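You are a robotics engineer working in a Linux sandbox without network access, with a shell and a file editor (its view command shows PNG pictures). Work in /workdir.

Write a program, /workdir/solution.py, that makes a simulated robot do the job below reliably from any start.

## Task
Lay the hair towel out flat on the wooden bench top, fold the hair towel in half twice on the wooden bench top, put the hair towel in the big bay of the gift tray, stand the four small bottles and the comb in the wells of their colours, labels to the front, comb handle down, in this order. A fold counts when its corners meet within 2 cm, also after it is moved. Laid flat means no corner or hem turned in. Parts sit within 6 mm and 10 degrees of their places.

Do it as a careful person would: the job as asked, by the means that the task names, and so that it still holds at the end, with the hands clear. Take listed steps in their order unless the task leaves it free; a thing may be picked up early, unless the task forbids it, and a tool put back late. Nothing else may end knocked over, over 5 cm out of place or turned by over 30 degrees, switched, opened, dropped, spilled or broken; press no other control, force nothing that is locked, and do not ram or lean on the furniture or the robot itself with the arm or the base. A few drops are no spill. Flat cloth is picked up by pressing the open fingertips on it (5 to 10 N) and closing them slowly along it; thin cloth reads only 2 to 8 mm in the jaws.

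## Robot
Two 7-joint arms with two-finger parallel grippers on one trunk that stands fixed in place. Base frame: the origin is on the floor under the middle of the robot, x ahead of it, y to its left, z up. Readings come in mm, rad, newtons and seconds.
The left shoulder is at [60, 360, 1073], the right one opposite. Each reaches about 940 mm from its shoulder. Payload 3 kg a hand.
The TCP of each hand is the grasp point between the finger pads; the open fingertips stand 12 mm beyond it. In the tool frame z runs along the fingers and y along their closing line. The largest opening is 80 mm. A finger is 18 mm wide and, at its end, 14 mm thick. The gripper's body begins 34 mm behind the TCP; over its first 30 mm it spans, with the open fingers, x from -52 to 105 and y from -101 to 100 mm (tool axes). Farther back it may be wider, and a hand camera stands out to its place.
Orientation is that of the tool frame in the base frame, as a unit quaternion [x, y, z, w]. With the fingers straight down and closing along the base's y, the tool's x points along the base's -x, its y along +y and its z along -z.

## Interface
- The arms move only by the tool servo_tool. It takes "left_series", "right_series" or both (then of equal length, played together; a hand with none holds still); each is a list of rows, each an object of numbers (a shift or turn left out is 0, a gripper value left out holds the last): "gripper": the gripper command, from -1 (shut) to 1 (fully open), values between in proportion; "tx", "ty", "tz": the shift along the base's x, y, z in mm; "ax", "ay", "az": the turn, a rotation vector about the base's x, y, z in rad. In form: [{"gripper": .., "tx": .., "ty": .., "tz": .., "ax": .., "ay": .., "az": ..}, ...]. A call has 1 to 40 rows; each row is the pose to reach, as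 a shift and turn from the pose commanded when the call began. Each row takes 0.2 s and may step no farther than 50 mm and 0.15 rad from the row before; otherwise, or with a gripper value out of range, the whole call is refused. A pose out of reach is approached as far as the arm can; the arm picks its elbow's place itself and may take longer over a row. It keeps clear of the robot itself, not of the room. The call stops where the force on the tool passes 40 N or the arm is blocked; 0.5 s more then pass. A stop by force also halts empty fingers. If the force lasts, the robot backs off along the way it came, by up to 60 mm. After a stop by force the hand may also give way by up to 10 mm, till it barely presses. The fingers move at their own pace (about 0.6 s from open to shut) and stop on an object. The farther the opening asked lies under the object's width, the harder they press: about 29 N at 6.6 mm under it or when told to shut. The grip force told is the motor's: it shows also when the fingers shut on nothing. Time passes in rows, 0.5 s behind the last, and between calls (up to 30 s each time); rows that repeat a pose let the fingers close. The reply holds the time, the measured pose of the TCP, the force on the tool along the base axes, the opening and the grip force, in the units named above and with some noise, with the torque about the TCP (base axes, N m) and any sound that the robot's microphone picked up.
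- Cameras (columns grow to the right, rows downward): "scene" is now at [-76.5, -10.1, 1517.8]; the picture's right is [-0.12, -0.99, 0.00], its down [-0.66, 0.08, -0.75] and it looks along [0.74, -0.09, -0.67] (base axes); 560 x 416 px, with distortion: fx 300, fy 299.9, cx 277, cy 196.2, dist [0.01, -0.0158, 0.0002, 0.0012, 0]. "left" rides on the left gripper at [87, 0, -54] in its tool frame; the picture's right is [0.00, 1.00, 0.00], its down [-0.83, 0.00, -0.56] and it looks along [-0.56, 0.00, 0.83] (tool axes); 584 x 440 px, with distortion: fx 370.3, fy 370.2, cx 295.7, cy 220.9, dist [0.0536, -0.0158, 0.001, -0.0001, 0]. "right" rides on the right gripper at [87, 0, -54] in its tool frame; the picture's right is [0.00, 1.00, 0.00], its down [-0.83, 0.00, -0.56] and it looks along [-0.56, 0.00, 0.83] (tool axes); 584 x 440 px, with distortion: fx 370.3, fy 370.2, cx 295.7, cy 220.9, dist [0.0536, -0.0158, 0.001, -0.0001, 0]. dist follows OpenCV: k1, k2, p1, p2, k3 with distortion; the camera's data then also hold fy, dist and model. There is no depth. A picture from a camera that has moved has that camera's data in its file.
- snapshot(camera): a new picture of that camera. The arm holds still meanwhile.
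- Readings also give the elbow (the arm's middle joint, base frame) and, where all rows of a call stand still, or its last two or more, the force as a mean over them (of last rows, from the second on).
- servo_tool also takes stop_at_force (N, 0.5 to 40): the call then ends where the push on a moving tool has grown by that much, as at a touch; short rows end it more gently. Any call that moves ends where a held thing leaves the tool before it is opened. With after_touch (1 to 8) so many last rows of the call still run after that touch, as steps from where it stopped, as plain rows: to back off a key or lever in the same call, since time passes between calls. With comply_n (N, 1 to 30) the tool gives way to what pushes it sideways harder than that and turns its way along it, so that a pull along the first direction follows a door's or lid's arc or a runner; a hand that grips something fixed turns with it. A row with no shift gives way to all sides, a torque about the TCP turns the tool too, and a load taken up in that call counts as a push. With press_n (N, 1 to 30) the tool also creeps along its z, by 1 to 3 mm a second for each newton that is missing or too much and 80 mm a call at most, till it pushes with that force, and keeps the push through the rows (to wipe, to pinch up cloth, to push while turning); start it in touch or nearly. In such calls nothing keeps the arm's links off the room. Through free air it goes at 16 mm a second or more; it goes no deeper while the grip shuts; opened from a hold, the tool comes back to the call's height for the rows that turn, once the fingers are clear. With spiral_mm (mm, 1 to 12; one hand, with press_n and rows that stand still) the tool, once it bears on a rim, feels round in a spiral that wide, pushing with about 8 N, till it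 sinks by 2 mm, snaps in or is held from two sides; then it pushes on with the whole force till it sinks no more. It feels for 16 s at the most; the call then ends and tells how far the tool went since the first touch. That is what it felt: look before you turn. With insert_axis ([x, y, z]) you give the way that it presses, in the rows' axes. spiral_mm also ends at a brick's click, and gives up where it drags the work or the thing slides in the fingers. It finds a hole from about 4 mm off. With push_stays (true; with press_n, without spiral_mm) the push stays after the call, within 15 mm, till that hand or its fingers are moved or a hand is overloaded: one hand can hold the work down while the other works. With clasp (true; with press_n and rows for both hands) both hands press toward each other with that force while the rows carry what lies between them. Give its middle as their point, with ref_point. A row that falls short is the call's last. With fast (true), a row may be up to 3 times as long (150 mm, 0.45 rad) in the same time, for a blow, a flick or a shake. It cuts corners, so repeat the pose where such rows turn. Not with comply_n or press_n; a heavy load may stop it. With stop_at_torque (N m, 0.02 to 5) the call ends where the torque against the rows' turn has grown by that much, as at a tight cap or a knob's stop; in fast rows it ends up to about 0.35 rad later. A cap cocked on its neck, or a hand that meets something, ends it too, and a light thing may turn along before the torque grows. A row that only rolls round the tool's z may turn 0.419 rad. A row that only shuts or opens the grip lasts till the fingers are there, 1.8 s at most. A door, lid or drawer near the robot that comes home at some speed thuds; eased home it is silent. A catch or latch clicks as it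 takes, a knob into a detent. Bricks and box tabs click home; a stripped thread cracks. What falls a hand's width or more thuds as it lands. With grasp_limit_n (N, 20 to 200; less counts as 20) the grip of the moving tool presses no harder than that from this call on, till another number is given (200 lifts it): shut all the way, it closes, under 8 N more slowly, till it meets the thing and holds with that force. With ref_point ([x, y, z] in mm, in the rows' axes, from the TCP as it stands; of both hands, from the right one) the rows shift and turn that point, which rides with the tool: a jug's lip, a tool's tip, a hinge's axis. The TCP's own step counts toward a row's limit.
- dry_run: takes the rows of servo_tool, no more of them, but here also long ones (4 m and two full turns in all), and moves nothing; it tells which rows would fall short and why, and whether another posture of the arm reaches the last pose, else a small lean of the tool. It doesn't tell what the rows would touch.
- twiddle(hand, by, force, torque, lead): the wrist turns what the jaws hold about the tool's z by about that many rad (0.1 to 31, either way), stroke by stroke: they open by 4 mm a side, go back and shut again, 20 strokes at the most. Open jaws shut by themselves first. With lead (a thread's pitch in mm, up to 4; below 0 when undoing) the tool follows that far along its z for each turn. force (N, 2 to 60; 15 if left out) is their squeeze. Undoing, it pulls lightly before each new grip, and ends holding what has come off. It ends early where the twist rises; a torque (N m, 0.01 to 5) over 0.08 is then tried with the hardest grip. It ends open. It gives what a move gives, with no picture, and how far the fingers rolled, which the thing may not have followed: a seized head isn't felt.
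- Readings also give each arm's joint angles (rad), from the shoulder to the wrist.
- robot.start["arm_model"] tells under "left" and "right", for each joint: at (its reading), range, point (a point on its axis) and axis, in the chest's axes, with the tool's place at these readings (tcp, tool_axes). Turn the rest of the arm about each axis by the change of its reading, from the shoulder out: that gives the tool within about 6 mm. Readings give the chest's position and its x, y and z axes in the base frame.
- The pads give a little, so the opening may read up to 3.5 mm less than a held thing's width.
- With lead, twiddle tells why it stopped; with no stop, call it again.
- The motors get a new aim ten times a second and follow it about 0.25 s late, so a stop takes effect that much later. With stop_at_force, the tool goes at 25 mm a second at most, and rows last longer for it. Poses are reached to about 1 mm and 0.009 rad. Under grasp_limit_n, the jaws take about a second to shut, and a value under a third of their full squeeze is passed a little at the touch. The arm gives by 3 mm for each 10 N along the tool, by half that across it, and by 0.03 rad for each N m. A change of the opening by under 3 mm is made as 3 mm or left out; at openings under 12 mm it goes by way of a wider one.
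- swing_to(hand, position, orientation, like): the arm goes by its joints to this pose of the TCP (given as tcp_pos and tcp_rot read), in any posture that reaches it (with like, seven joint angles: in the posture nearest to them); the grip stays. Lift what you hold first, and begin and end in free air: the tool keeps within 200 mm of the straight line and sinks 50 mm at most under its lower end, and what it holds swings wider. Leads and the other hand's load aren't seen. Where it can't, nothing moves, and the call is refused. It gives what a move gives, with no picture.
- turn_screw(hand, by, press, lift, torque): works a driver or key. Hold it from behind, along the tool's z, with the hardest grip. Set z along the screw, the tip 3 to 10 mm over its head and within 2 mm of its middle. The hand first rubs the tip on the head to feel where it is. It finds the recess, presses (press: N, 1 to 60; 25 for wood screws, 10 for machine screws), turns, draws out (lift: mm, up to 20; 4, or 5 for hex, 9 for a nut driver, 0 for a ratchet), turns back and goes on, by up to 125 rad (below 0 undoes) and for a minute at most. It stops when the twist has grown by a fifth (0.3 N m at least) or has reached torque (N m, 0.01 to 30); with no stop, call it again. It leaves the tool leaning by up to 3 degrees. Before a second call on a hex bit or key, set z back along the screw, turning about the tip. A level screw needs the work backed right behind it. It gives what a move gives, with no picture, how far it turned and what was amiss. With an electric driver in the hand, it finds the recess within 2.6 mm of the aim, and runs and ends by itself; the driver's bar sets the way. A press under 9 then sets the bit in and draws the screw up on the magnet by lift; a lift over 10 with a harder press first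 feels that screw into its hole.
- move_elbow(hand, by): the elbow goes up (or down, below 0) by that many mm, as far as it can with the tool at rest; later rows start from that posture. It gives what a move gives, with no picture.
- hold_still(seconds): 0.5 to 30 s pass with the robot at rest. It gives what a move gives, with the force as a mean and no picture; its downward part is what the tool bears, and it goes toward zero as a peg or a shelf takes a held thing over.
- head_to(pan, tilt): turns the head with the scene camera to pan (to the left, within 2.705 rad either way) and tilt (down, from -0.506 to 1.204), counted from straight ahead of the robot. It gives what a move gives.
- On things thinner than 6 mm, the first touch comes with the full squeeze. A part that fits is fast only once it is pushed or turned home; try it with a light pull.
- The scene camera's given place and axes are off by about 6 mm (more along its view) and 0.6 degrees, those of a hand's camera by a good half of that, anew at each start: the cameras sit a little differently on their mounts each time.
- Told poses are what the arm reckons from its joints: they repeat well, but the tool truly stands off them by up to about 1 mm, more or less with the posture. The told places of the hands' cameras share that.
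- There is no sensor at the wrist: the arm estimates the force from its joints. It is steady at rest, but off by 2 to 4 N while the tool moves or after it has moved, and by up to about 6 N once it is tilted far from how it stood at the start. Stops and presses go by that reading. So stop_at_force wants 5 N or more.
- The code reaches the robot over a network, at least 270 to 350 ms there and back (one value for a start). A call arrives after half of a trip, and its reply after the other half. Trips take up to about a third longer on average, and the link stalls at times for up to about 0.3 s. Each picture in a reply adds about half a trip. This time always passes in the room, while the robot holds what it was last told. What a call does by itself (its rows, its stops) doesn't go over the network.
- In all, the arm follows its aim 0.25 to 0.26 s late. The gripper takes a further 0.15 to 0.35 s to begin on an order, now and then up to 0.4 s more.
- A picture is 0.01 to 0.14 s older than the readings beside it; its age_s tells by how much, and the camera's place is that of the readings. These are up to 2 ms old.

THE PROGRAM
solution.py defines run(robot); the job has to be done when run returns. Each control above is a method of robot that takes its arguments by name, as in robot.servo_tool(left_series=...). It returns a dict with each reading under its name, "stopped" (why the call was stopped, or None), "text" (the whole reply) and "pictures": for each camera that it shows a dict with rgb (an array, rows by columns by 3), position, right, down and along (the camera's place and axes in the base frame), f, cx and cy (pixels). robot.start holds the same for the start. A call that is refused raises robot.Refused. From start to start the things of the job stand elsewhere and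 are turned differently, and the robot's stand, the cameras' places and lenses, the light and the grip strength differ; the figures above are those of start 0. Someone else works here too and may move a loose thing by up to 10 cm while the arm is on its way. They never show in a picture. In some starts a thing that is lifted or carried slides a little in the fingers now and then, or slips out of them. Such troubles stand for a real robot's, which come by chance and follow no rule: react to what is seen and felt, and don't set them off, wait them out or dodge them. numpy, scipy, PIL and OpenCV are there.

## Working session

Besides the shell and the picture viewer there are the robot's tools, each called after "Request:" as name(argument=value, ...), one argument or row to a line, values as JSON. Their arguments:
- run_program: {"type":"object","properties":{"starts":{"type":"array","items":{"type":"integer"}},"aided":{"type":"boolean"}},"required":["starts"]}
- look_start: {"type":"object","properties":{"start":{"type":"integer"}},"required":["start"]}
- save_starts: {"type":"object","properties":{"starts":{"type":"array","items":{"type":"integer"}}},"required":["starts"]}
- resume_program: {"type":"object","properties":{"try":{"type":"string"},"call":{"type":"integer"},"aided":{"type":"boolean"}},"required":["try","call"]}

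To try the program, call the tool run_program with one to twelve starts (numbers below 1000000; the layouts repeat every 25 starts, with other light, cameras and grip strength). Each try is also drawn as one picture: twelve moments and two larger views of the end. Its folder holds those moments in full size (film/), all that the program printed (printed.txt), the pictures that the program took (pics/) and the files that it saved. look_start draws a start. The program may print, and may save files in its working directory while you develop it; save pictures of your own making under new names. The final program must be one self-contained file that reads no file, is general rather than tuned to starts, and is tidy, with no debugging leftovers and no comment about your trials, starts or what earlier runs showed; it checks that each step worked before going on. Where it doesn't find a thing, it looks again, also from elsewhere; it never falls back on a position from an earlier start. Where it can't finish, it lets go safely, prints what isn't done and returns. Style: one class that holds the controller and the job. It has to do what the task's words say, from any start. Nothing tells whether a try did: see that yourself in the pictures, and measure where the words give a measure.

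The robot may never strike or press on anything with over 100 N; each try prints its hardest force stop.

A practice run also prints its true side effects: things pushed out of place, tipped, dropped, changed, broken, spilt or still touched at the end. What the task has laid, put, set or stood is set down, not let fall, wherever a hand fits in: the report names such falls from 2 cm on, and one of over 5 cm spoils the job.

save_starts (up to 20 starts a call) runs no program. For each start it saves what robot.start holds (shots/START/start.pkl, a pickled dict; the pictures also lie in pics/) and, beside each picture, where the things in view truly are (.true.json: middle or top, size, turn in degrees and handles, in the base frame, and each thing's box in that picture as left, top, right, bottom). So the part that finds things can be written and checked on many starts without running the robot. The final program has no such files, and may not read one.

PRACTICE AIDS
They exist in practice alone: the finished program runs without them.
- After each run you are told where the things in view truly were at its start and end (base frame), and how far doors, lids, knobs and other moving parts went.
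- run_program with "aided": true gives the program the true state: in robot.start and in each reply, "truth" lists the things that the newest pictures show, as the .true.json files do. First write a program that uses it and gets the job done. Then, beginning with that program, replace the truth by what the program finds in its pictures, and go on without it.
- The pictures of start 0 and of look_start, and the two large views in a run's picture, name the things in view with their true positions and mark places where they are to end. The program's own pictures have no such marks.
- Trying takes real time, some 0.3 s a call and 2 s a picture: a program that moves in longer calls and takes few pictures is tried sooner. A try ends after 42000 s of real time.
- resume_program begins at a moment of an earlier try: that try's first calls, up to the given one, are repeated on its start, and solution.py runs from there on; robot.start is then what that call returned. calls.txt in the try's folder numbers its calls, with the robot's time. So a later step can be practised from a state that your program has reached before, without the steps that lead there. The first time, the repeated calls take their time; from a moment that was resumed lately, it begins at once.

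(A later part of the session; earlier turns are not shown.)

```bash
cd /workdir && sed -n 880,1340p solution.py
```

```text
class Setback(Exception):
    """A step did not go as planned; the caller looks again and starts it anew."""


class GiftPacker:
    """Drives the two arms and does the job."""

    def __init__(self, robot):
        self.robot = robot
        self.state = dict(robot.start)
        self.mount = {hand: np.zeros(6) for hand in HANDS}
        self.cast = {}
        self.cloth = {}         # hand -> direction of the cloth that it holds, counted from its yaw
        self.tray = None
        self.front = None       # x of the bench's front edge
        self.settled = set()    # the items that stand rightly in their wells
        self.failed = {item: [] for item in ITEMS}      # the grips with which an item did not get there

    # ------------------------------------------------------------ controller

    def call(self, control, **arguments):
        """Uses a control of the robot and keeps its readings."""
        try:
            reply = getattr(self.robot, control)(**arguments)
        except self.robot.Refused as refusal:
            raise Setback(f'{control} was refused: {refusal}')
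        self.state.update(reply)
        return reply

    def tcp(self, hand):
        return np.array(self.state[f'{hand}_tcp_pos'], float)

    def axes(self, hand):
        return Rotation.from_quat(self.state[f'{hand}_tcp_rot']).as_matrix()

    def yaw(self, hand):
        return yaw_and_tilt(hand, self.axes(hand))[0]

    def tilt(self, hand):
        return yaw_and_tilt(hand, self.axes(hand))[1]

    def gap(self, hand):
        return self.state[f'{hand}_width']

    def move(self, ways, step=45., swing=8., rest=0, **options):
        """Takes each hand of `ways` through its aims, together, by `step` mm and `swing` degrees a row.

        An aim without yaw or gap keeps it; one without tilt leans only as far as the reach needs.
        Returns why the motion was cut short, or None.
        """
        ways = {hand: [way] if isinstance(way, Aim) else way for hand, way in ways.items()}
        last = {hand: np.r_[self.tcp(hand), self.yaw(hand), self.tilt(hand)] for hand in ways}
        rows = []
        for aims in zip(*ways.values()):
            goals, count = {}, 1
            for hand, aim in zip(ways, aims):
                yaw = last[hand][3] if aim.yaw is None else aim.yaw
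                tilt = least_tilt(hand, aim.at, yaw) if aim.tilt is None else aim.tilt
                if tilt is None:
                    raise Setback(f'the {hand} hand cannot reach {np.round(aim.at)}')
                goals[hand] = np.r_[aim.at, yaw, tilt]
                change = goals[hand] - last[hand]
                turning = np.hypot(change[3], norm(change[4:])) * (1 + norm(tilt) / 200)
                count = max(count, int(np.ceil(max(norm(change[:3]) / step, turning / swing))))
            for k in range(1, count + 1):
                rows.append({hand: (last[hand] + (goals[hand] - last[hand]) * k / count, aim.gap)
                             for hand, aim in zip(ways, aims)})
            last = goals
        return self.play(rows + rows[-1:] * rest, **options)

    def play(self, rows, **options):
        """Sends rows of absolute poses, in as many calls as they need."""
        base = {hand: (self.tcp(hand), self.axes(hand)) for hand in rows[0]}
        while rows:
            series = {hand: [] for hand in base}
            for row in rows[:40]:
                poses = {hand: (pose[:3], tool_axes(pose[3], pose[4:])) for hand, (pose, _) in row.items()}
                turns = {hand: Rotation.from_matrix(poses[hand][1] @ base[hand][1].T).as_rotvec() for hand in row}
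                if max(map(norm, turns.values())) > 2.8:
                    break
                for hand, (_, gap) in row.items():
                    values = np.r_[poses[hand][0] - base[hand][0], turns[hand]]
                    entry = dict(zip(('tx', 'ty', 'tz', 'ax', 'ay', 'az'), values.tolist()))
                    series[hand].append(entry if gap is None else {**entry, 'gripper': gap / 40. - 1})
                reached, rows = poses, rows[1:]
            base = reached
            reply = self.call('servo_tool', **{f'{hand}_series': part for hand, part in series.items()}, **options)
            if reply['stopped']:
                return reply['stopped']
        short = [hand for hand in base if norm(self.tcp(hand) - base[hand][0]) > 15]
        return f'the {short[0]} hand fell short of {np.round(base[short[0]][0])}' if short else None

    def go(self, ways, **options):
        """Like move, where nothing should get in the way."""
        stopped = self.move(ways, **options)
        if stopped:
            raise Setback(stopped)

    def shifted(self, hand, shift, gap=None):
        return Aim(self.tcp(hand) + shift, None, None if shift[2] > 20 else self.tilt(hand), gap)

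    def picture(self, camera):
        picture = self.call('snapshot', camera=camera)['pictures'][camera]
        picture = {key: np.asarray(value) for key, value in picture.items()}
        picture['cast'] = self.cast.get(camera, (0., 0.))
        return remounted(picture, self.mount[camera]) if camera in HANDS else picture

    @staticmethod
    def viewpoint(target, distance, yaw, dip=0.):
        """The aim from which the hand camera looks at a target; a dip of 34 looks straight down."""
        tilt = -dip * direction(yaw)
        axes = tool_axes(yaw, tilt)
        return Aim(target - axes @ (CAMERA_ALONG * distance + CAMERA_AT), yaw, tilt, 80.)

    @staticmethod
    def parking(hand):
        return Aim(vec(400., SIDE[hand] * 520., 1120.), 0., UPRIGHT, 80.)

    def park(self, *hands):
        """Takes hands, opened, to their sides, out of the way and of the view."""
        for hand in hands:
            self.untwist(hand)
        hands = [hand for hand in hands if norm(self.tcp(hand) - self.parking(hand).at) > 10]
        if hands:
            self.go({hand: [Aim(vec(*self.tcp(hand)[:2], max(self.tcp(hand)[2], 1000.)), gap=80.), self.parking(hand)]
                     for hand in hands})

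    def untwist(self, hand):
        """Undoes a twist of the upper arm or a flip of the wrist, either of which would bring a joint to its end."""
        joints = self.state[f'{hand}_joint angles']
        if abs(joints[2]) > 1. or abs(joints[4]) > 2.:
            # Here the upper arm stands upright, so it can be turned about itself while the hand stays still.
            outward = SIDE[hand] * 20.
            aim = Aim(vec(*(SHOULDER[hand][:2] + 558 * direction(outward)), 1120.), outward, UPRIGHT)
            stopped = self.move({hand: [self.shifted(hand, vec(0, 0, max(0., 1000. - self.tcp(hand)[2]))), aim]})
            if stopped and self.tcp(hand)[2] < CLEAR + 40:
                raise Setback(stopped)
            self.call('swing_to', hand=hand, position=aim.at.tolist(),
                      orientation=Rotation.from_matrix(tool_axes(aim.yaw, aim.tilt)).as_quat().tolist(),
                      like=[float(np.radians(outward)), 0., 0., 1.95, 0., 1.2, 0.])

    def calibrate(self, hand):
        """Finds how the hand camera sits and tints, with its fingers and the bare wood in view."""
        beside = vec(self.tray.at[0], self.lane, BENCH)
        for x, y, z in ((-105, 130, 180), (-55, 180, 150), (-145, 100, 150)):
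            self.go({hand: Aim(beside + (x, y if hand == 'right' else 560 - y, z), 0., None, 80.)}, rest=1)
            picture = self.picture(hand)
            error = mount_error(picture, self.tcp(hand), self.axes(hand), self.gap(hand))
            if error is not None:
                self.mount[hand] = error
                self.cast[hand] = colour_cast(picture, beside + (-165, 35, 0), beside + (195, 560, 0))
                return
        print(f'The {hand} camera could not be checked against its fingers; using it as told.')

    def look_at(self, target, distance, yaw, dip):
        """A picture of a target by the right hand, which leans, turns and stays back as far as its reach needs."""
        outward = (target - SHOULDER['right'])[:2]
        choices = product(range(0, 500, 40), np.linspace(yaw, heading(outward), 5), np.arange(dip, -21., -5.))
        aims = (self.viewpoint(target - vec(*(back * unit(outward)), 0), distance, *view) for back, *view in choices)
        aim = next((aim for aim in aims if in_reach('right', aim.at, tool_axes(aim.yaw, aim.tilt))), None)
        if aim is None:
            raise Setback(f'the hand camera cannot be brought to see {np.round(target)}')
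        self.go({'right': aim}, rest=2)
        return self.picture('right')

    # ------------------------------------------------------------ the tray and the bench

    def glance_at_tray(self):
        """Finds the tray roughly, with the head camera."""
        self.park(*HANDS)
        for pan in (-0.25, 0.1, -0.6):
            self.call('head_to', pan=pan, tilt=0.75)
            picture = self.picture('scene')
            tray, score = search_tray({**picture, 'cast': colour_cast(picture, (540, -700), (900, 500))})
            if score > 0.45:
                self.tray = tray
                return
        raise Setback('the tray is not to be seen')

    def measure_tray(self):
        """Finds the tray exactly, and with it how the right hand's camera sits."""
        for _ in range(3):
            pictures = [self.look_at(placed(self.tray, vec(25, 0, 20)), 430., 0., 10.)]
            rough, score = search_tray(pictures[0])
            if score > 0.45:
                pictures += [self.look_at(placed(rough, vec(x, 0, 22)), *view)
                             for x, view in ((55, (330., 90., 0.)), (95, (300., -50., 0.)), (120, (230., 0., 10.)))]
                tray, error, support = fit_tray(rough, pictures, vec(1, 1.2, 2, 0.4, 0.4, 0.3), (14., 7., 3.))
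                if support > TRAY_SUPPORT:
                    self.tray, self.mount['right'] = tray, self.mount['right'] + error
                    return
            self.glance_at_tray()
        raise Setback('the tray cannot be made out')

    def measure_bench(self):
        """Finds the bench's front edge, with the right hand's camera above it."""
        for x, y in ((-175, 160), (-220, 300), (-175, -420)):
            target = vec(self.tray.at[0] + x, self.lane + y, BENCH)
            front, support = front_edge(self.look_at(target, 380., 90., 5.), target[1] - 140, target[1] + 140)
            if support > 0.3:
                self.front = front
                return
        raise Setback("the bench's edge is not to be seen")

    @property
    def lane(self):
        """y where the free part of the bench begins, left of the tray."""
        return max(placed(self.tray, TRAY / 2 * (end, 1, 0))[1] for end in (-1, 1))

    def spot(self, x, y, z=0.):
        """A place over the free part of the bench, counted from that part's near right corner."""
        return vec(self.front + x, self.lane + y, BENCH + z)

    # ------------------------------------------------------------ seeing and holding the towel

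    def survey(self, hand):
        """A picture of the free part of the bench and the towel's outline in it."""
        for x, y, distance in ((175, 290, 500.), (165, 150, 560.), (165, 400, 560.)):
            yaw = 0. if hand == 'left' else 35.
            self.go({hand: [self.shifted(hand, vec(0, 0, max(0., 950. - self.tcp(hand)[2]))),
                            self.viewpoint(self.spot(x, y), distance, yaw, 5.)]}, rest=1)
            picture = self.picture(hand)
            ring = towel_outline(picture, self.spot(-80, -260)[:2], self.spot(455, 720)[:2])
            if ring is not None:
                return picture, ring
        raise Setback('the towel is not to be seen')

    def close_up(self, hand, corner):
        """The corner as the hand that hovers over it sees it."""
        picture = self.picture(hand)
        ring = towel_outline(picture, corner.tip - 110, corner.tip + 110)
        if ring is not None:
            for seen in towel_corners(picture, ring):
                if norm(seen.tip - corner.tip) < 18 and seen.into @ corner.into > 0.85 and seen.flaw < 12:
                    return seen
            seen = point_towards(ring, -corner.into, corner.tip)
            if norm(seen.tip - corner.tip) < 44 and seen.into @ corner.into > 0.5:
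                return seen
        raise Setback('the corner is not where it was')

    def corner_pinch(self, hand, corner):
        """Fingers on either side of a corner's middle line, both tips level; None if out of reach."""
        at = vec(*(corner.tip + INSET * corner.into), BENCH + 24)
        yaw = wrap(heading(corner.into), MID_YAW[hand])
        if abs(yaw - MID_YAW[hand]) > 125:
            yaw = wrap(yaw, MID_YAW[hand], 180.)
        tilt = least_tilt(hand, at, yaw, corner.into, 14)
        return None if tilt is None or at[0] < self.front + 22 else Pinch(Aim(at, yaw, tilt, 52.), corner.into, UPRIGHT)

    def hem_pinch(self, hand, corner):
        """Next to a near corner, one finger stands on the cloth and the other pushes the hem up to it."""
        angle = wrap(heading(corner.into) + SIDE[hand] * 45)
        across, yaw = direction(angle), angle - SIDE[hand] * 90
        at = vec(*(corner.tip + 14 * across + HEM_INSET * direction(yaw)), BENCH + 20)
        usable = abs(angle) < 45 and at[0] > self.front + 34 and in_reach(hand, at, tool_axes(yaw, 3 * across))
        return Pinch(Aim(at, yaw, 3 * across, 44.), across, across) if usable else None

    def take(self, corners, plan):
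        """Looks closely at each hand's corner and pinches the cloth as `plan` has it; returns the corners."""
        pinches = {hand: plan(hand, corner) for hand, corner in corners.items()}
        if None in pinches.values():
            raise Setback('the corner is out of reach')
        self.go({hand: Aim(vec(*pinch.aim.at[:2], BENCH + 110), pinch.aim.yaw, None, 80.)
                 for hand, pinch in pinches.items()}, rest=1)
        corners = {hand: self.close_up(hand, corner) for hand, corner in corners.items()}
        for hand, corner in corners.items():
            pinch = plan(hand, corner) or pinches[hand]
            pinches[hand] = pinch._replace(aim=pinch.aim._replace(yaw=wrap(pinch.aim.yaw, self.yaw(hand), 180.)))
        self.pinch(pinches)
        return corners

    def pinch(self, pinches):
        """Presses the open fingertips on the cloth, shuts them slowly along it and lifts it a little."""
        self.go({hand: [aim._replace(at=aim.at + (0, 0, 40)), aim] for hand, (aim, _, _) in pinches.items()})
        series = {}
        for hand, (aim, cloth, drift) in pinches.items():
            gaps = [aim.gap] * 5 + list(np.linspace(aim.gap, 14., int((aim.gap - 14) / 7) + 1)[1:]) + [0.] * 4
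            series[f'{hand}_series'] = [{'gripper': gap / 40. - 1, 'tx': drift[0] * (aim.gap - gap) / 2,
                                         'ty': drift[1] * (aim.gap - gap) / 2} for gap in gaps]
            self.cloth[hand] = wrap(heading(cloth) - aim.yaw)
        if self.call('servo_tool', **series, press_n=7., grasp_limit_n=60.)['stopped']:
            self.call('servo_tool', **{key: [{'gripper': -1.}] * 4 for key in series}, press_n=7.)
        self.go({hand: self.shifted(hand, vec(*(12 * pinch.cloth), 45)) for hand, pinch in pinches.items()}, step=25.)
        self.check_hold(*pinches)

    def check_hold(self, *hands):
        for hand in hands:
            if not 1.2 < self.gap(hand) < 30:
                raise Setback(f'the {hand} hand has no hold on the cloth')

    def trailing(self, hand, angle):
        """The yaw at which the held cloth leaves the fingers in a given direction."""
        yaw = wrap(angle - self.cloth[hand], MID_YAW[hand])
        return float(np.clip(yaw, MID_YAW[hand] - 135, MID_YAW[hand] + 135))

    def let_go(self, *hands):
        """Opens the fingers and lifts them off, away from the cloth, so that its edge unrolls outward."""
        away = {hand: -direction(self.yaw(hand) + self.cloth.pop(hand)) for hand in hands}
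        self.go({hand: [self.shifted(hand, vec(0, 0, 0), 44.)] * 5
                 + [Aim(self.tcp(hand) + vec(*(reach * away[hand]), rise))
                    for reach, rise in ((15, 5), (28, 25), (28, 90))] for hand in hands})

    def put_down(self):
        """Lays whatever cloth is still held on the free part of the bench, and clears the view."""
        self.cloth = {hand: angle for hand, angle in self.cloth.items() if self.gap(hand) > 1.2}
        if self.cloth:
            half = min(norm(self.tcp('left') - self.tcp('right')) / 2, 150.)
            if len(self.cloth) == 1:
                self.park(*set(HANDS) - set(self.cloth))
                half = 20.
            self.move({hand: [Aim(self.spot(x, 270 + SIDE[hand] * half, z), -SIDE[hand] * 60.)
                              for x, z in ((55, 370), (245, 50))] for hand in self.cloth}, step=30.)
            self.let_go(*self.cloth)
        self.park('right')

    # ------------------------------------------------------------ laying the towel out

    def fetch(self, ring):
        """Lifts the towel off the tray, by a point well inside its outline and clear of the tray's walls."""
        grid = np.mgrid[self.front + 30:self.front + 345:8, ring[:, 1].min():ring[:, 1].max():8].reshape(2, -1).T
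        walls = placed(self.tray, tray_edges()[:, 0])[:, :2]
        at = max(grid, key=lambda at: min(cv2.pointPolygonTest(ring[::5].astype(np.float32), tuple(at), True),
                                          np.linalg.norm(walls - at, axis=1).min() - 25))
        self.park('left')
        self.go({'right': Aim(vec(*at, CLEAR + 50), 0., None, 52.)})
        self.go({'right': Aim(vec(*at, BENCH + 90))})
        self.move({'right': Aim(vec(*at, BENCH + 20))}, step=5., stop_at_force=5.)
        self.pinch({'right': Pinch(Aim(self.tcp('right'), 0., self.tilt('right'), 52.), UPRIGHT, UPRIGHT)})
        self.go({'right': Aim(vec(self.front + 125, at[1], BENCH + 470))}, step=30.)

    def drag_out(self, hand):
        """Hangs the towel from one hand and draws it out along the bench, its lowest point last."""
        def place(x, along, z):
            return self.spot(x, 310 + SIDE[hand] * along, z)

        yaw = self.trailing(hand, -SIDE[hand] * 90.)
        halfway = vec(*(self.tcp(hand) + place(125, -100, 0))[:2] / 2, BENCH + 340)
        self.go({hand: [Aim(halfway), Aim(place(95, -240, 520), yaw)]}, step=35., rest=3)
        self.go({hand: [Aim(place(*p)) for p in ((100, -210, 488), (115, -100, 435), (140, 50, 310),
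                                                 (165, 190, 160), (175, 270, 70))]}, step=30.)
        self.check_hold(hand)

    def drape(self, middle, span, end, slant=None):
        """Spreads the towel between the hands, hangs it before the bench and draws it `end` far over the edge.

        With a slant, the cloth leaves the hands that far turned and `span` is only the most it may give.
        """
        def pair(x, half, z):
            return {hand: Aim(vec(self.front + x, middle + SIDE[hand] * half, BENCH + z),
                              self.trailing(hand, -SIDE[hand] * slant) if slant else -SIDE[hand] * 90.)
                    for hand in HANDS}

        half = span / 2
        if slant:
            half = min(span, norm((self.tcp('left') - self.tcp('right'))[:2]) + 20) / 2 - 25
            self.go(pair(85, half, 330), step=35.)
            self.move(pair(85, span / 2 + 15, 330), step=10., stop_at_force=5.)
            half = (self.tcp('left')[1] - self.tcp('right')[1]) / 2 - 6
        else:
            self.go(pair(85, half - 5, 330), step=35.)
        self.check_hold(*HANDS)
        self.go(pair(-45, half, 310), step=30., rest=3)
        way = [pair(x, half, z) for x, z in ((-45, 180), (45, 140), (end - 90, 70), (end, 42 if slant else 26))]
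        self.go({hand: [aims[hand] for aims in way] for hand in HANDS}, step=30.)
        self.check_hold(*HANDS)

    def flat_corners(self, picture, ring):
        """The near and the far corners, by hand, if the towel lies flat and squarely where it can be folded."""
        corners = [corner for corner in towel_corners(picture, ring) if corner.flaw < 8][:4]
        if len(corners) < 4 or area(ring) < 0.95 * LONG * SHORT:
            return None
        corners.sort(key=lambda corner: corner.tip[0])
        near, far = (dict(zip(HANDS, sorted(corners[k:k + 2], key=lambda corner: -corner.tip[1]))) for k in (0, 2))
        misfit = [norm(far[hand].tip - near[hand].tip) - SHORT for hand in HANDS]
        misfit += [norm(ends['left'].tip - ends['right'].tip) - LONG for ends in (near, far)]
        misfit += [0.7 * (norm(far['left'].tip - near['right'].tip) - norm(far['right'].tip - near['left'].tip))]
        handy = (all(self.hem_pinch(hand, near[hand]) and far[hand].tip[0] < self.front + 365 for hand in HANDS)
                 and max(self.lane + 38, self.towel_right() - 35) < far['right'].tip[1] < self.towel_right() + 35)
        return (near, far) if handy and max(map(abs, misfit)) < 15 else None

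    def near_hem(self, ring, corners):
        """The two ends of a long hem that lies bare and flat on the robot's side, or None."""
        for ends in combinations([corner for corner in corners if corner.flaw < 5], 2):
            right, left = sorted(ends, key=lambda corner: corner.tip[1])
            if bare_hem(ring, right, left) and self.hem_pinch('left', left) and self.hem_pinch('right', right):
                return {'left': left, 'right': right}
        return None

    def top_hem(self, picture, corners, held=None):
        """The two ends of a long hem that lies on top of the rest and that the hands can pinch, or None."""
        hems = []
        for first, other in permutations(corners + ([held] if held else []), 2):
            hem = other.tip - first.tip
            right, left = (first, other) if hem[1] > 0 else (other, first)
            if (first.flaw < 8 and 0.45 < first.into @ unit(hem) < 0.9 and other.into @ hem < 0
                    and -45 < norm(hem) - LONG < 30 and abs(hem[1]) > 260
                    and self.corner_pinch('left', left) and (right is held or self.corner_pinch('right', right))
                    and hem_clarity(picture, first.tip, other.tip) > 0.05):
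                hems.append((right is not held, first.flaw + min(other.flaw, 20), len(hems), left, right))
        return dict(zip(HANDS, min(hems)[3:])) if hems else None

    def towel_right(self):
        """y of the flat towel's right edge: in reach of the left hand, with room for its fingers beside the tray."""
        return max(self.lane + 48., -60.)

    def lay_roughly(self, ends):
        self.take(ends, self.corner_pinch)
        self.drape(self.towel_right() + LONG / 2, LONG - 1.4 * INSET, SHORT - 5, 135.)
        self.let_go(*HANDS)

    def lay_neatly(self, ends):
        self.take(ends, self.hem_pinch)
        self.drape(self.towel_right() + LONG / 2, LONG - 2 * HEM_INSET, SHORT + 7)
        self.cloth = {hand: -SIDE[hand] * 90. for hand in HANDS}
        self.let_go(*HANDS)

    def open_by_diagonal(self, corner):
        """From one corner, finds the opposite one and lays the towel doubled between the two."""
        self.take({'left': corner}, self.corner_pinch)
        self.drag_out('left')
        picture, ring = self.survey('right')
        held = self.tcp('left')[:2]
        ring_right = ring[ring[:, 1] < held[1]]
        free = ring_right[np.argmax(np.linalg.norm(ring_right - held, axis=1))] if len(ring_right) else held
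        if norm(free - held) < 410:
            self.let_go('left')
            return
        self.take({'right': point_towards(ring, unit(free - held))}, self.corner_pinch)
        self.drape(self.lane + 290., np.hypot(LONG, SHORT) - 2 * INSET, 275., 90.)
        self.let_go('left')
        picture, ring = self.survey('left')
        into = direction(self.yaw('right') + self.cloth['right'])
        held = Corner(self.tcp('right')[:2] - INSET * into, into, 0., np.inf)
        corners = [corner for corner in towel_corners(picture, ring) if norm(corner.tip - held.tip) > 150]
        ends = self.top_hem(picture, corners, held)
        if ends and ends['right'] is held:
            self.lay_roughly({'left': ends['left']})
        else:
            self.let_go('right')

    def lay_flat(self):
        """Works on the towel until it lies flat; returns its near and its far corners."""
        failed = []
        for _ in range(30):
            ends = None
            try:
                self.put_down()
                picture, ring = self.survey('left')
                if flat := self.flat_corners(picture, ring):
                    return flat
                corners = towel_corners(picture, ring)
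                corners += [point_towards(ring, direction(angle)) for angle in (135., 90., 180., -90.)]
                corners = [corner for corner in corners if sum(norm(corner.tip - tip) < 25 for tip in failed) < 2
                           and (corner.tip + INSET * corner.into)[1] > self.lane + 42]
                if ring[:, 1].mean() < self.lane + 40:
                    self.fetch(ring)
                elif ends := self.near_hem(ring, corners):
                    self.lay_neatly(ends)
                elif ends := self.top_hem(picture, corners):
                    self.lay_roughly(ends)
                else:
```

```bash
cd /workdir && sed -n 1340,1880p solution.py
```

```text
                else:
                    corners = [corner for corner in corners if self.corner_pinch('left', corner)]
                    if not corners:
                        failed.clear()
                        raise Setback('no corner of the towel is in reach')
                    ends = {'left': min(corners, key=lambda corner: min(corner.flaw, 30) + corner.tip[0] / 40)}
                    self.open_by_diagonal(ends['left'])
                    failed.clear()
            except Setback as setback:
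                print(f'Laying the towel out: {setback}.')
                failed += [corner.tip for corner in (ends or {}).values()]
        raise Setback('the towel could not be laid flat')

    # ------------------------------------------------------------ folding

    def turn_over(self, ends, onward, height, release):
        """Carries the held edge over in an arch until the rear fingertip pins it at each hand's aim.

        That finger stays put while the other opens, so the edge unrolls from a known place.
        """
        ways, opening = {}, {}
        for hand, end in ends.items():
            tilt = least_tilt(hand, end.at + vec(*(20 * onward), 10), end.yaw)
            if tilt is None:
                raise Setback('the fold is out of reach')
            tilt = tilt + max(0., 5. - tilt @ onward) * onward
            axes = tool_axes(end.yaw, tilt)
            spread = axes[:, 1] * np.sign(axes[:2, 1] @ onward)
            start = self.tcp(hand)
            goal = end.at - 12 * axes[:, 2] + 2 * spread + (0, 0, 8 * spread[2] + 5 * abs(axes[2, 0]))
            ways[hand] = [Aim(start + (goal - start) * (1 - np.cos(np.pi * part)) / 2
                              + (0, 0, height * np.sin(np.pi * part)),
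                              self.yaw(hand) + (end.yaw - self.yaw(hand)) * part,
                              self.tilt(hand) + (tilt - self.tilt(hand)) * min(1., 1.3 * part))
                          for part in np.linspace(0, 1, 9)[1:]]
            opening[hand] = [Aim(goal + spread * out + (0, 0, rise), end.yaw, tilt, gap) for gap, out, rise in release]
            opening[hand].append(Aim(goal + spread * 20 + (0, 0, 70)))
        self.go(ways, step=30., rest=1)
        self.check_hold(*ends)
        self.cloth.clear()
        self.go(opening)

    def fold_once(self, near, far):
        """Lays the near hem on the far one; returns the outer far corner at each end of the strip."""
        self.go({hand: Aim(vec(*(corner.tip + 30 * corner.into), BENCH + 130), -SIDE[hand] * 90., None, 80.)
                 for hand, corner in far.items()}, rest=1)
        far = {hand: self.close_up(hand, corner) for hand, corner in far.items()}
        if max(corner.flaw for corner in far.values()) > 8:
            raise Setback('a far corner does not lie flat')
        self.take(near, self.hem_pinch)
        along = unit(far['left'].tip - far['right'].tip)
        across = right_of(along)
        middle = (far['left'].tip + far['right'].tip) / 2 - 42 * across - STAGGER * along
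        self.turn_over({hand: Aim(vec(*(middle + SIDE[hand] * (LONG / 2 - HEM_INSET) * along), BENCH + 8),
                                  heading(across) - SIDE[hand] * 90) for hand in HANDS}, across, 70., HEM_RELEASE)

        self.go({hand: Aim(vec(*(far[hand].tip - 70 * across - SIDE[hand] * 20 * along), BENCH + 150),
                           -SIDE[hand] * 90., None, 80.) for hand in HANDS}, rest=1)
        tips = {}
        for hand in HANDS:
            outward = SIDE[hand] * along
            ring = towel_outline(self.picture(hand), far[hand].tip - (220, 120), far[hand].tip + (80, 120), BENCH + 8)
            if ring is None:
                raise Setback('the folded towel is not where it was')
            end = box_round(ring[ring @ outward > (ring @ outward).max() - 70], along)
            tips[hand] = end.middle + end.length / 2 * outward + end.width / 2 * across
        return tips

    def fold_twice(self, tips):
        """Lays the left end of the strip on its right end; returns where the packet should now be."""
        along = unit(tips['left'] - tips['right'])
        across = right_of(along)
        grip = Aim(vec(*(tips['left'] - 17 * along - 63 * across), BENCH + 25), heading(across), -5 * along, 46.)
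        self.go({'left': grip._replace(at=grip.at + (0, 0, 80)), 'right': self.parking('right')})
        self.pinch({'left': Pinch(grip, -along, -along)})
        end = tips['right'] + (42 + STAGGER) * along - 63 * across
        self.turn_over({'left': Aim(vec(*end, BENCH + 16), heading(across))}, -along, 115., END_RELEASE)
        return Box(tips['right'] + LONG / 4 * along - SHORT / 4 * across, along, LONG / 2, SHORT / 2)

    # ------------------------------------------------------------ laying the towel in the tray

    def find_packet(self, guess, floor=BENCH):
        """The twice folded towel, seen from its open end: the rectangle round it, and how far apart its corners lie."""
        self.park('left')
        picture = self.look_at(vec(*(guess.middle - 30 * guess.along), floor + 18), 340., heading(guess.along), 5.)
        ring = towel_outline(picture, guess.middle - 240, guess.middle + 240, floor + 14)
        if ring is None:
            raise Setback('the folded towel is not where it was')
        angle = wrap(cv2.minAreaRect(ring.astype(np.float32))[2], heading(guess.along), 90.)
        packet = box_round(ring, direction(angle))
        if abs(packet.length - 212) > 22 or abs(packet.width - 158) > 22:
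            raise Setback('the towel is not folded evenly')
        return packet, max(fold_error(picture, ring, packet, floor + 20), packet.length - LONG / 2 + 2)

    def slide(self, hand, packet, middle, angle, height):
        """Rests the open fingertips on the folded towel and slides it to a place and a heading."""
        swing = angle - heading(packet.along)
        places = packet.middle + np.arange(0, 60, 3)[:, None] * unit(SHOULDER[hand][:2] - packet.middle)
        start = next((at for at in at_height(places, height) if in_reach(hand, at, FINGERS_DOWN)), None)
        if start is None:
            raise Setback('the folded towel is out of reach')
        end = vec(*middle, height) + turn((0, 0, 1), swing) @ (start - vec(*packet.middle, height))
        self.park(*set(HANDS) - {hand})
        self.go({hand: [Aim(start + (0, 0, 70), -swing / 2, None, 70.), Aim(start + (0, 0, 14), tilt=UPRIGHT)]})
        self.go({hand: [Aim(start, tilt=UPRIGHT)] * 2
                 + [Aim((start + end) / 2, swing / 2, UPRIGHT), Aim(end, tilt=UPRIGHT)]}, step=12., swing=5., rest=1)
        self.go({hand: [self.shifted(hand, vec(0, 0, 15)), self.shifted(hand, vec(0, 0, 90))]})
        return packet._replace(middle=middle, along=direction(angle))

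    def bring_to_edge(self, packet):
        """Turns the folded towel's open end to the robot and draws it out over the bench's edge."""
        for attempt in range(4):
            middle = self.spot(packet.length / 2 - OVERHANG, np.clip(packet.middle[1] - self.lane, 170, 300))[:2]
            packet, _ = self.find_packet(self.slide('left', packet, middle, 0., BENCH + 27.5 - attempt))
            if abs(packet.middle[0] - packet.length / 2 - self.front + OVERHANG) < 9 and abs(heading(packet.along)) < 7:
                return packet
        raise Setback('the folded towel does not follow the fingers')

    def lay_in_bay(self, packet):
        """Grips all four layers of the overhanging end, and lays the towel in the bay, its spine first."""
        y = packet.middle[1] - 22
        tilt = vec(48., 0.)
        grip = Aim(vec(self.front + 5, y, BENCH + 12) - 12 * tool_axes(90., tilt)[:, 2], 90., tilt, 80.)
        self.go({'right': [Aim(vec(self.front - 45, y, BENCH + 140), 90., UPRIGHT, 80.)]
                 + [grip._replace(at=grip.at + shift) for shift in ((-50, 0, 40), (-45, 0, 0), (0, 0, 0))]},
                step=30., rest=1)
        self.call('servo_tool', right_series=[{'gripper': -1.}] * 2, grasp_limit_n=60.)
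        self.cloth['right'] = -90.
        self.check_hold('right')

        # The towel trails from the hand all the way: pushed, its layers would buckle and shift.
        yaw = heading(self.tray.axes[:, 0])
        end = BAY[0] + self.front + 8 - packet.middle[0]
        way = [Aim(placed(self.tray, vec(end + x, -15, z)), 90 + yaw, 20 * direction(yaw))
               for x, z in ((212, 245), (165, 190), (95, 140), (37, 90), (0, 42), (-10, 48), (-24, 120))]
        self.go({'right': [grip._replace(at=grip.at + (5, 0, 50), gap=None),
                           Aim(vec(self.front + 55, y, BENCH + 170), 90., vec(20., 0.)),
                           Aim(vec(self.front + 135, y, BENCH + 250), 90., None), way[0]._replace(tilt=None)]},
                step=35., rest=2)
        self.check_hold('right')
        self.go({'right': way[1:5]}, step=25., rest=1)
        self.cloth.clear()
        self.go({'right': [way[4]._replace(gap=24.)] * 4 + [way[5]._replace(gap=36.)] * 3
                 + [way[6]._replace(tilt=UPRIGHT)]}, step=20.)
        return packet._replace(middle=placed(self.tray, BAY)[:2], along=direction(yaw))

    def settle_in_bay(self, packet):
        """Brings the folded towel to the middle of the bay; tells how far apart its corners lie."""
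        middle, angle = placed(self.tray, BAY)[:2], heading(self.tray.axes[:, 0])
        for attempt in range(3):
            packet, error = self.find_packet(packet, BENCH + BAY[2])
            if attempt == 2 or (norm(packet.middle - middle) < 6 and abs(heading(packet.along) - angle) < 5):
                return error
            packet = self.slide('right', packet, middle, angle, BENCH + BAY[2] + 27.5 - attempt)

    def pack_towel(self):
        """Lays the towel out, folds it twice and puts it in the bay, from the start again where a fold is off."""
        for limit in (15., 15., 16., 17., 18., 18., 20., np.inf, np.inf):
            try:
                packet, error = self.find_packet(self.fold_twice(self.fold_once(*self.lay_flat())))
                if error > limit:
                    raise Setback('the corners do not meet')
                packet = self.bring_to_edge(packet)
                self.measure_tray()
                packet = self.lay_in_bay(packet)
                self.measure_tray()
                error = self.settle_in_bay(packet)
                if error > max(limit, 18.5):
                    raise Setback('the corners have moved apart')
                if error > 20:
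                    print('Not done: the corners of the towel may be more than 2 cm apart.')
                return
            except Setback as setback:
                print(f'Folding the towel: {setback}.')
        raise Setback('the towel is not folded and in the bay')

    # ------------------------------------------------------------ finding the bottles and the comb

    def in_well(self, pose):
        offset = (pose.at - self.tray.at) @ self.tray.axes
        return upright(pose) and abs(offset[0] - WELL_X) < 12 and abs(offset[1]) < 100 and offset[2] < 18

    def as_shown(self, item, pose):
        return sunk(item) if self.in_well(pose) or (item is COMB and upright(pose)) else item

    def leanings(self, item, at):
        """The ways in which an item can stand, or lean on the rim, in a well."""
        seat = seats(item, self.tray)[0]
        at, axes = seat.at if item is COMB and norm(at - seat.at) < 12 else at, seat.axes
        leans = product(np.linspace(-13, 13, 9), np.linspace(-7, 7, 5)) if item is COMB else [(0, 0)]
        return [nudged(Pose(at, axes @ turn((0, 0, 1), spin)), vec(-y / 5, x / 5, 0, x, y, 0))
                for x, y in leans for spin in ((0, 180) if item.squareness > 2 else (0,))]

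    def overlook(self, y):
        """Two pictures of the part of the bench that lies y to the left of the tray, and its bounds."""
        middle = vec(self.front + 135, self.tray.at[1] + y, BENCH + 30)
        pictures = [self.look_at(middle, 480., 0., 15.), self.look_at(middle, 430., 70., 0.)]
        return pictures, (self.front, middle[1] - 230), (self.front + 385, middle[1] + 165)

    def find_items(self, items, known):
        """The poses of the items that can be found; known ones are kept unless the pictures speak against them."""
        pictures, low, high = self.overlook(-270.)
        poses = {}
        for item in items:
            if item in known:
                pose, merit = best_fit(self.as_shown(item, known[item]), [known[item]], pictures, (1, 1, 0, 0, 0, 0))
                if not low[1] < known[item].at[1] < high[1] or (merit > FOUND and norm(pose.at - known[item].at) < 4):
                    poses[item] = known[item]
                    continue
            pose, merit = search_item(item, pictures, low, high)
            if merit < FOUND or not upright(pose):
                pose = (merit > FOUND / 2 and self.inspect(item, pose)) or self.hunt(item)
            if pose:
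                poses[item] = pose
        return poses

    def hunt(self, item):
        """Looks all over the bench and the tray for an item that is not where it was thought to be."""
        for y in (-270., 60., 390., -560.):
            pictures, low, high = self.overlook(y)
            at_home = self.leanings(item, seats(item, self.tray)[0].at)
            fits = [search_item(item, pictures, low, high, (10, 28, 46)),
                    best_fit(sunk(item), at_home, pictures, (2, 2, 0, 2, 2, 0))]
            for pose, merit in sorted(fits, key=lambda fit: -fit[1]):
                if merit > FOUND / 2 and (pose := self.inspect(item, pose)):
                    return pose
        return None

    def close_views(self, pose, yaws):
        target = placed(pose, vec(0, 0, 50))
        target[2] = max(target[2], BENCH + 60)
        nearest_first = sorted(yaws, key=lambda yaw: abs(yaw - self.yaw('right')))
        return [self.look_at(target, 260., yaw, -5.) for yaw in nearest_first]

    def inspect(self, item, pose):
        """An item's pose from close views, a round bottle's x out of its print; None if it is not there."""
        in_well, shown, flat = self.in_well(pose), self.as_shown(item, pose), item.squareness > 2
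        pictures = self.close_views(pose, (-10., 75.) if shown is item else (-30., 45.))
        lean = 3. * (shown is not item or not upright(pose))
        guesses = self.leanings(item, pose.at) if in_well else lookalikes(item, pose)
        lift = 4. * (item is not COMB or shown is item)
        spin = 8. * flat * (item is not COMB or upright(pose))      # a lying comb is too thin to show its roll
        pose, merit = best_fit(shown, guesses, pictures, (4, 4, lift, lean, lean, spin))
        floor = min(BENCH + vec(*([BAY[2]] if in_well else [0, BOARD])), key=lambda z: abs(z - pose.at[2]))
        if upright(pose) and abs(floor - pose.at[2]) < 4.5:
            grounded = pose._replace(at=vec(*pose.at[:2], floor))
            pose, merit = best_fit(shown, [grounded], pictures, (4, 4, 0, lean, lean, 5 * flat))
        if upright(pose) and item.label:
            # Glossy flanks mirror the bench and look too thin, so the turn is taken from the rims alone.
            pose = fit_item(shown, pose, pictures, (1, 1, 1, 0, 0, 6), flanks=False)[0]
        if merit > FOUND and not flat:
            angle, sure = print_angle(item, pose, pictures)
            if abs(angle) > 5 if in_well else sure < 8:
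                more = self.close_views(pose, (-60., 10.) if in_well else (-60., 130.))
                angle, sure = print_angle(item, pose, pictures + more)
            if sure > 6 or not in_well:
                pose = nudged(pose, vec(0, 0, 0, 0, 0, angle))
        if in_well:
            tray, _, support = fit_tray(self.tray, pictures, reaches=(8., 4.))
            if support < TRAY_SUPPORT or norm(seats(item, tray)[0].at - seats(item, self.tray)[0].at) > 2.5:
                self.measure_tray()
        return pose if merit > FOUND else None

    def seated(self, item, pose):
        return any(norm(placed(pose, vec(0, 0, 55)) - placed(seat, vec(0, 0, 55))) < 5.5
                   and np.degrees(Rotation.from_matrix(seat.axes.T @ pose.axes).magnitude()) < 8
                   for seat in seats(item, self.tray))

    # ------------------------------------------------------------ moving them

    @staticmethod
    def holding(pose, grip, rise=0., gap=None):
        """The right hand's aim for a grip on an item in a pose."""
        return Aim(placed(pose, grip.at) + (0, 0, rise), *yaw_and_tilt('right', pose.axes @ grip.axes), gap)

    def held_pose(self, grip):
        axes = self.axes('right') @ grip.axes.T
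        return Pose(self.tcp('right') - axes @ grip.at, axes)

    def grip_on(self, pose):
        return Pose((self.tcp('right') - pose.at) @ pose.axes, pose.axes.T @ self.axes('right'))

    def here(self):
        return Aim(self.tcp('right'), self.yaw('right'), self.tilt('right'))

    def rise(self):
        """Lifts the right hand over all the things, as straight up as its reach allows."""
        self.go({'right': way_down(self.here(), CLEAR + 50)[-2::-1]}, step=30.)

    def pick_up(self, transfer, pose):
        """Grips an item as planned; returns the grip that the hand truly has on it."""
        item, grip, gap = transfer.item, transfer.grip, transfer.width + 14
        aim, body = self.holding(pose, grip), hull(item, pose)
        tips = lowest(aim.at[None], tool_axes(aim.yaw, aim.tilt)[None], FINGER, gap / 2)[0]
        self.go({'right': way_down(self.holding(pose, grip, body[:, 2].max() + 10 - tips, gap), CLEAR + 50)}, rest=1)
        picture = self.picture('right')
        level = np.r_[np.abs(pose.axes[2]) < 0.7, 0, 0, 0]
        seen, merit = best_fit(self.as_shown(item, pose), [pose], [picture], 1.5 * level)
        visible = in_view(picture, project(picture, body)).mean() > 0.4
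        gone = visible and merit < FOUND / (1 + 2 * len(self.failed[item]))
        if gone or (merit > FOUND and norm(seen.at - pose.at) > 4.5):
            raise Setback(f'the {item.name} is not where it was')
        stopped = self.move({'right': aim}, step=20., rest=2, stop_at_force=10.)
        if norm(self.tcp('right') - aim.at) > 7:
            raise Setback(stopped or f'the hand does not get to the {item.name}')
        reached = self.grip_on(pose)
        self.call('servo_tool', right_series=[{'gripper': -1.}] * 2, grasp_limit_n=40. if item is COMB else 25.)
        if not -min(4.5, transfer.width / 4) < self.gap('right') - transfer.width < 3:
            self.release(transfer.width)
            raise Setback(f'the fingers missed the {item.name}')
        # The pads bring the item to the middle between them, and square to them.
        closing = grip.axes[:, 1]
        twist = np.degrees(Rotation.from_matrix(reached.axes @ grip.axes.T).as_rotvec() @ closing)
        return Pose(reached.at + closing * (closing @ (grip.at - reached.at)), turn(closing, twist) @ grip.axes)

    def release(self, width=0.):
        self.call('servo_tool', right_series=[{'gripper': (max(width, self.gap('right')) + 13) / 40. - 1}] * 3)

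    def still_holds(self):
        """Whether the right hand grips something, once its fingers have come to rest."""
        self.call('hold_still', seconds=1.)
        return self.state['right_grip_force'] > 5 and self.gap('right') > 2

    def check_grip(self, item, grip, picture):
        """The grip as a picture shows it, for the item may have slid down between the pads, and the merit of that."""
        pose = self.held_pose(grip)
        seen, merit = best_fit(item, [pose], [picture], (1, 1, 0, 0.3, 0.3, 0))
        slid, rival = best_fit(item, [pose._replace(at=pose.at - (0, 0, drop)) for drop in range(5, 40, 5)],
                               [picture], (0.7, 0.7, 1.5, 0.5, 0.5, 0))
        if rival > max(1.3 * merit, FOUND):
            return self.grip_on(slid), rival
        return self.grip_on(seen) if merit > FOUND else grip, merit

    def lower(self, aim):
        """Lowers the hand gently to an aim, or until what it holds rests on something."""
        stopped = self.move({'right': aim}, step=2.5, stop_at_force=6.)
        if self.gap('right') < 2:
            raise Setback(stopped or 'the fingers are empty')

    def insert(self, item, grip, seat):
        """Brings the held item over its well, as the hand's camera sees the two, and stands it in there."""
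        believed = self.holding(seat, grip).at
        in_tray = Pose((seat.at - self.tray.at) @ self.tray.axes, self.tray.axes.T @ seat.axes)
        for share, aside in ((0.5, 0), (1, 0), (0, 0), (0.5, 4), (0.5, -4)):
            self.move({'right': self.holding(seat, grip, 36.)}, step=5., rest=2, stop_at_force=8.)
            picture = self.picture('right')
            grip, _ = self.check_grip(item, grip, picture)
            tray, _, support = fit_tray(self.tray, [picture], reaches=(8., 4.))
            if support > TRAY_SUPPORT / 2:
                seat = Pose(placed(tray, in_tray.at), tray.axes @ in_tray.axes)
            # One picture is about as good as what was known before: a small difference is split, then either is tried.
            # It tells least along the line of sight, so that is tried last.
            aim = self.holding(seat, grip)
            difference, sight = (believed - aim.at) * (1, 1, 0), unit((seat.at - picture['position']) * (1, 1, 0))
            aim = aim._replace(at=aim.at + share * difference * (norm(difference) < 7) + aside * sight)
            self.lower([aim._replace(at=aim.at + (0, 0, rise)) for rise in (32, 31, 30, -1)])
            if self.held_pose(grip).at[2] < seat.at[2] + 12:
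                return
        raise Setback(f'the {item.name} does not go in')

    def obstacles(self, item, loose):
        """Points on top of the tray and all over the other items."""
        lid = at_height(np.mgrid[-1:1:20j, -1:1:14j].reshape(2, -1).T * TRAY[:2] / 2, TRAY[2])
        return np.vstack([placed(self.tray, lid)] + [hull(other, loose.get(other) or seats(other, self.tray)[0])
                                                     for other in {*loose, *self.settled} - {item}])

    def way_to(self, item, grip, goal, obstacles):
        """The aims that take the held item to over a pose."""
        load = hull(item, Pose(-grip.at @ grip.axes, grip.axes.T))
        start, end = self.here(), self.holding(goal, grip, 48.)
        ground = BENCH + BOARD + HOLDER * (item is COMB)
        way = low_way(start, end, load, self.gap('right'), obstacles, ground, self.front)
        return way_down(start, way[0].at[2])[-3::-2] + way[1:-1] + way_down(end, way[-1].at[2])[::2]

    def transfer(self, transfer, pose, obstacles):
        """Takes an item from where it is to the goal; if that fails, it is put back."""
        item, goal = transfer.item, transfer.goal
        grip = self.pick_up(transfer, pose)
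        try:
            way = self.way_to(item, grip, goal, obstacles)
            clear = 1 + next((k for k in range(2, len(way) - 3) if norm((way[k].at - way[0].at)[:2]) > 70), 2)
            # An item that hangs lower than thought would drag its holder along, or knock what it passes.
            for part in (way[:2], way[2:clear]):
                self.go({'right': part}, step=35., rest=1)
                seen, merit = self.check_grip(item, grip, self.picture('right'))
                failures = len(self.failed[item])
                if (norm(seen.at - grip.at) > 9 and failures < 4) or (merit < FOUND / 2 and failures < 2):
                    grip = seen
                    raise Setback(f'the {item.name} has slid in the fingers')
            self.go({'right': way[clear:]}, step=35.)
            if self.in_well(goal):
                self.insert(item, grip, goal)
            else:
                self.lower(self.holding(goal, grip, -1.))
            self.release()
        except Setback:
            if self.still_holds():
                if norm((self.held_pose(grip).at - pose.at)[:2]) > 10:
                    self.go({'right': self.way_to(item, grip, pose, obstacles)}, step=35.)
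                self.lower(self.holding(pose, grip, -1.))
                self.release()
            raise

    def draw_clear(self, item, pose, obstacles):
        """Draws a lying item, with the shut fingertips on it, to where there is room for them on both sides."""
        at = placed(pose, vec(0, 0, 45)) + (0, 0, item.bands[0].depth / 2 + 12)
        offset = (at - self.tray.at) @ self.tray.axes
        inside = (np.abs(offset[:2]) < TRAY[:2] / 2).all()
        way = (placed(self.tray, BAY if inside else vec(45, np.sign(offset[1]) * 205, 0)) - at) * (1, 1, 0)
        yaws = np.arange(-60., 151., 30.)
        tools = np.tile(at, (len(yaws), 1)), np.array([tool_axes(yaw, UPRIGHT) for yaw in yaws])
        yaw = yaws[np.argmax(clearance(*tools, obstacles) + 3 * clearance(*tools, obstacles, 0.))]
        tilt = least_tilt('right', at, yaw)
        if tilt is None:
            raise Setback(f'the {item.name} lies out of reach')
        self.go({'right': way_down(Aim(at + (0, 0, 15), yaw, tilt, 0.), CLEAR + 50)}, rest=1)
        self.move({'right': Aim(at - (0, 0, 5), yaw, tilt)}, step=3., stop_at_force=5.)
        self.go({'right': self.shifted('right', unit(way) * min(norm(way), 25 if inside else 70))}, step=6., press_n=5.)
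        self.rise()

    def next_transfer(self, loose):
        """The best move, for an item that has just been looked at closely; grips that failed count against it."""
        inspected = set()
        while choice := plan_transfers(loose, self.settled, self.tray):
            item = choice[0].item
            if item in inspected:
                return min(choice, key=lambda transfer: transfer.cost + 8 * sum(
                    norm(transfer.grip.axes - grip.axes) < 0.5 for grip in self.failed[item]) ** 2)
            inspected.add(item)
            self.note(loose, item, self.inspect(item, loose[item]) or self.hunt(item))
        return None

    def note(self, loose, item, pose):
        """Takes note of where an item has been seen, if it has."""
        loose.pop(item, None)
        self.settled.discard(item)
        if pose and self.seated(item, pose):
            self.settled.add(item)
        elif pose:
            loose[item] = pose

    def stand_items(self):
        """Stands every item in its well, and looks at them all again, for one move may disturb the work of another."""
        loose, idle, patience = {}, 0, 3
        for _ in range(26):
            transfer = None
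            try:
                self.untwist('right')
                if len(self.settled) == len(ITEMS):
                    for item in sorted(ITEMS, key=lambda item: item.well.y):
                        self.note(loose, item, self.inspect(item, seats(item, self.tray)[0]))
                if len(self.settled) == len(ITEMS) or idle == 4:
                    return
                if any(self.failed.values()):
                    self.measure_tray()
                loose = self.find_items([item for item in ITEMS if item not in self.settled], loose)
                transfer = self.next_transfer(loose)
                idle += transfer is None
                stuck = [item for item, pose in loose.items()
                         if not upright(pose) and (transfer is None or len(self.failed[item]) >= patience)]
                if stuck:
                    item, transfer, patience = stuck[0], None, len(self.failed[stuck[0]]) + 2
                    self.draw_clear(item, loose.pop(item), self.obstacles(item, loose))
                if transfer is None:
                    continue
                item = transfer.item
                self.transfer(transfer, loose[item], self.obstacles(item, loose))
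                self.failed[item].clear()
                self.rise()
                self.note(loose, item, self.inspect(item, transfer.goal))
            except Setback as setback:
                print(f'Standing the things in their wells: {setback}.')
                if transfer:
                    self.failed[transfer.item].append(transfer.grip)
                self.withdraw()

    # ------------------------------------------------------------ the whole job

    def withdraw(self):
        """Lifts the right hand off the things, after lowering whatever it still holds until that rests."""
        if self.still_holds():
            drop = self.tcp('right')[2] - BENCH - 15
            self.move({'right': self.shifted('right', vec(0, 0, -drop))}, step=5., stop_at_force=6.)
            self.release()
        self.move({'right': way_down(self.here(), CLEAR + 50)[-2::-1]}, step=30.)

    def prepare(self):
        """Finds the tray and the bench's edge, and how the hands' cameras sit."""
        self.glance_at_tray()
        self.calibrate('right')
        self.measure_tray()
        self.measure_bench()
        self.park('right')
        self.calibrate('left')

    def run(self):
        """Does the job, and tells what is left undone."""
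        packed = False
        try:
            self.prepare()
            self.pack_towel()
            packed = True
            self.stand_items()
        except Setback as setback:
            print(f'Giving up: {setback}.')
        try:
            if self.cloth:
                self.put_down()
            else:
                self.withdraw()
            self.park(*HANDS)
        except Setback as setback:
            print(f'Clearing the hands: {setback}.')
        undone = ['the towel is not folded and in the bay'] * (not packed)
        undone += [f'the {item.name} is not in its well' for item in ITEMS if item not in self.settled]
        print(f"Not done: {', '.join(undone)}." if undone else 'Done.')


def run(robot):
    GiftPacker(robot).run()
```

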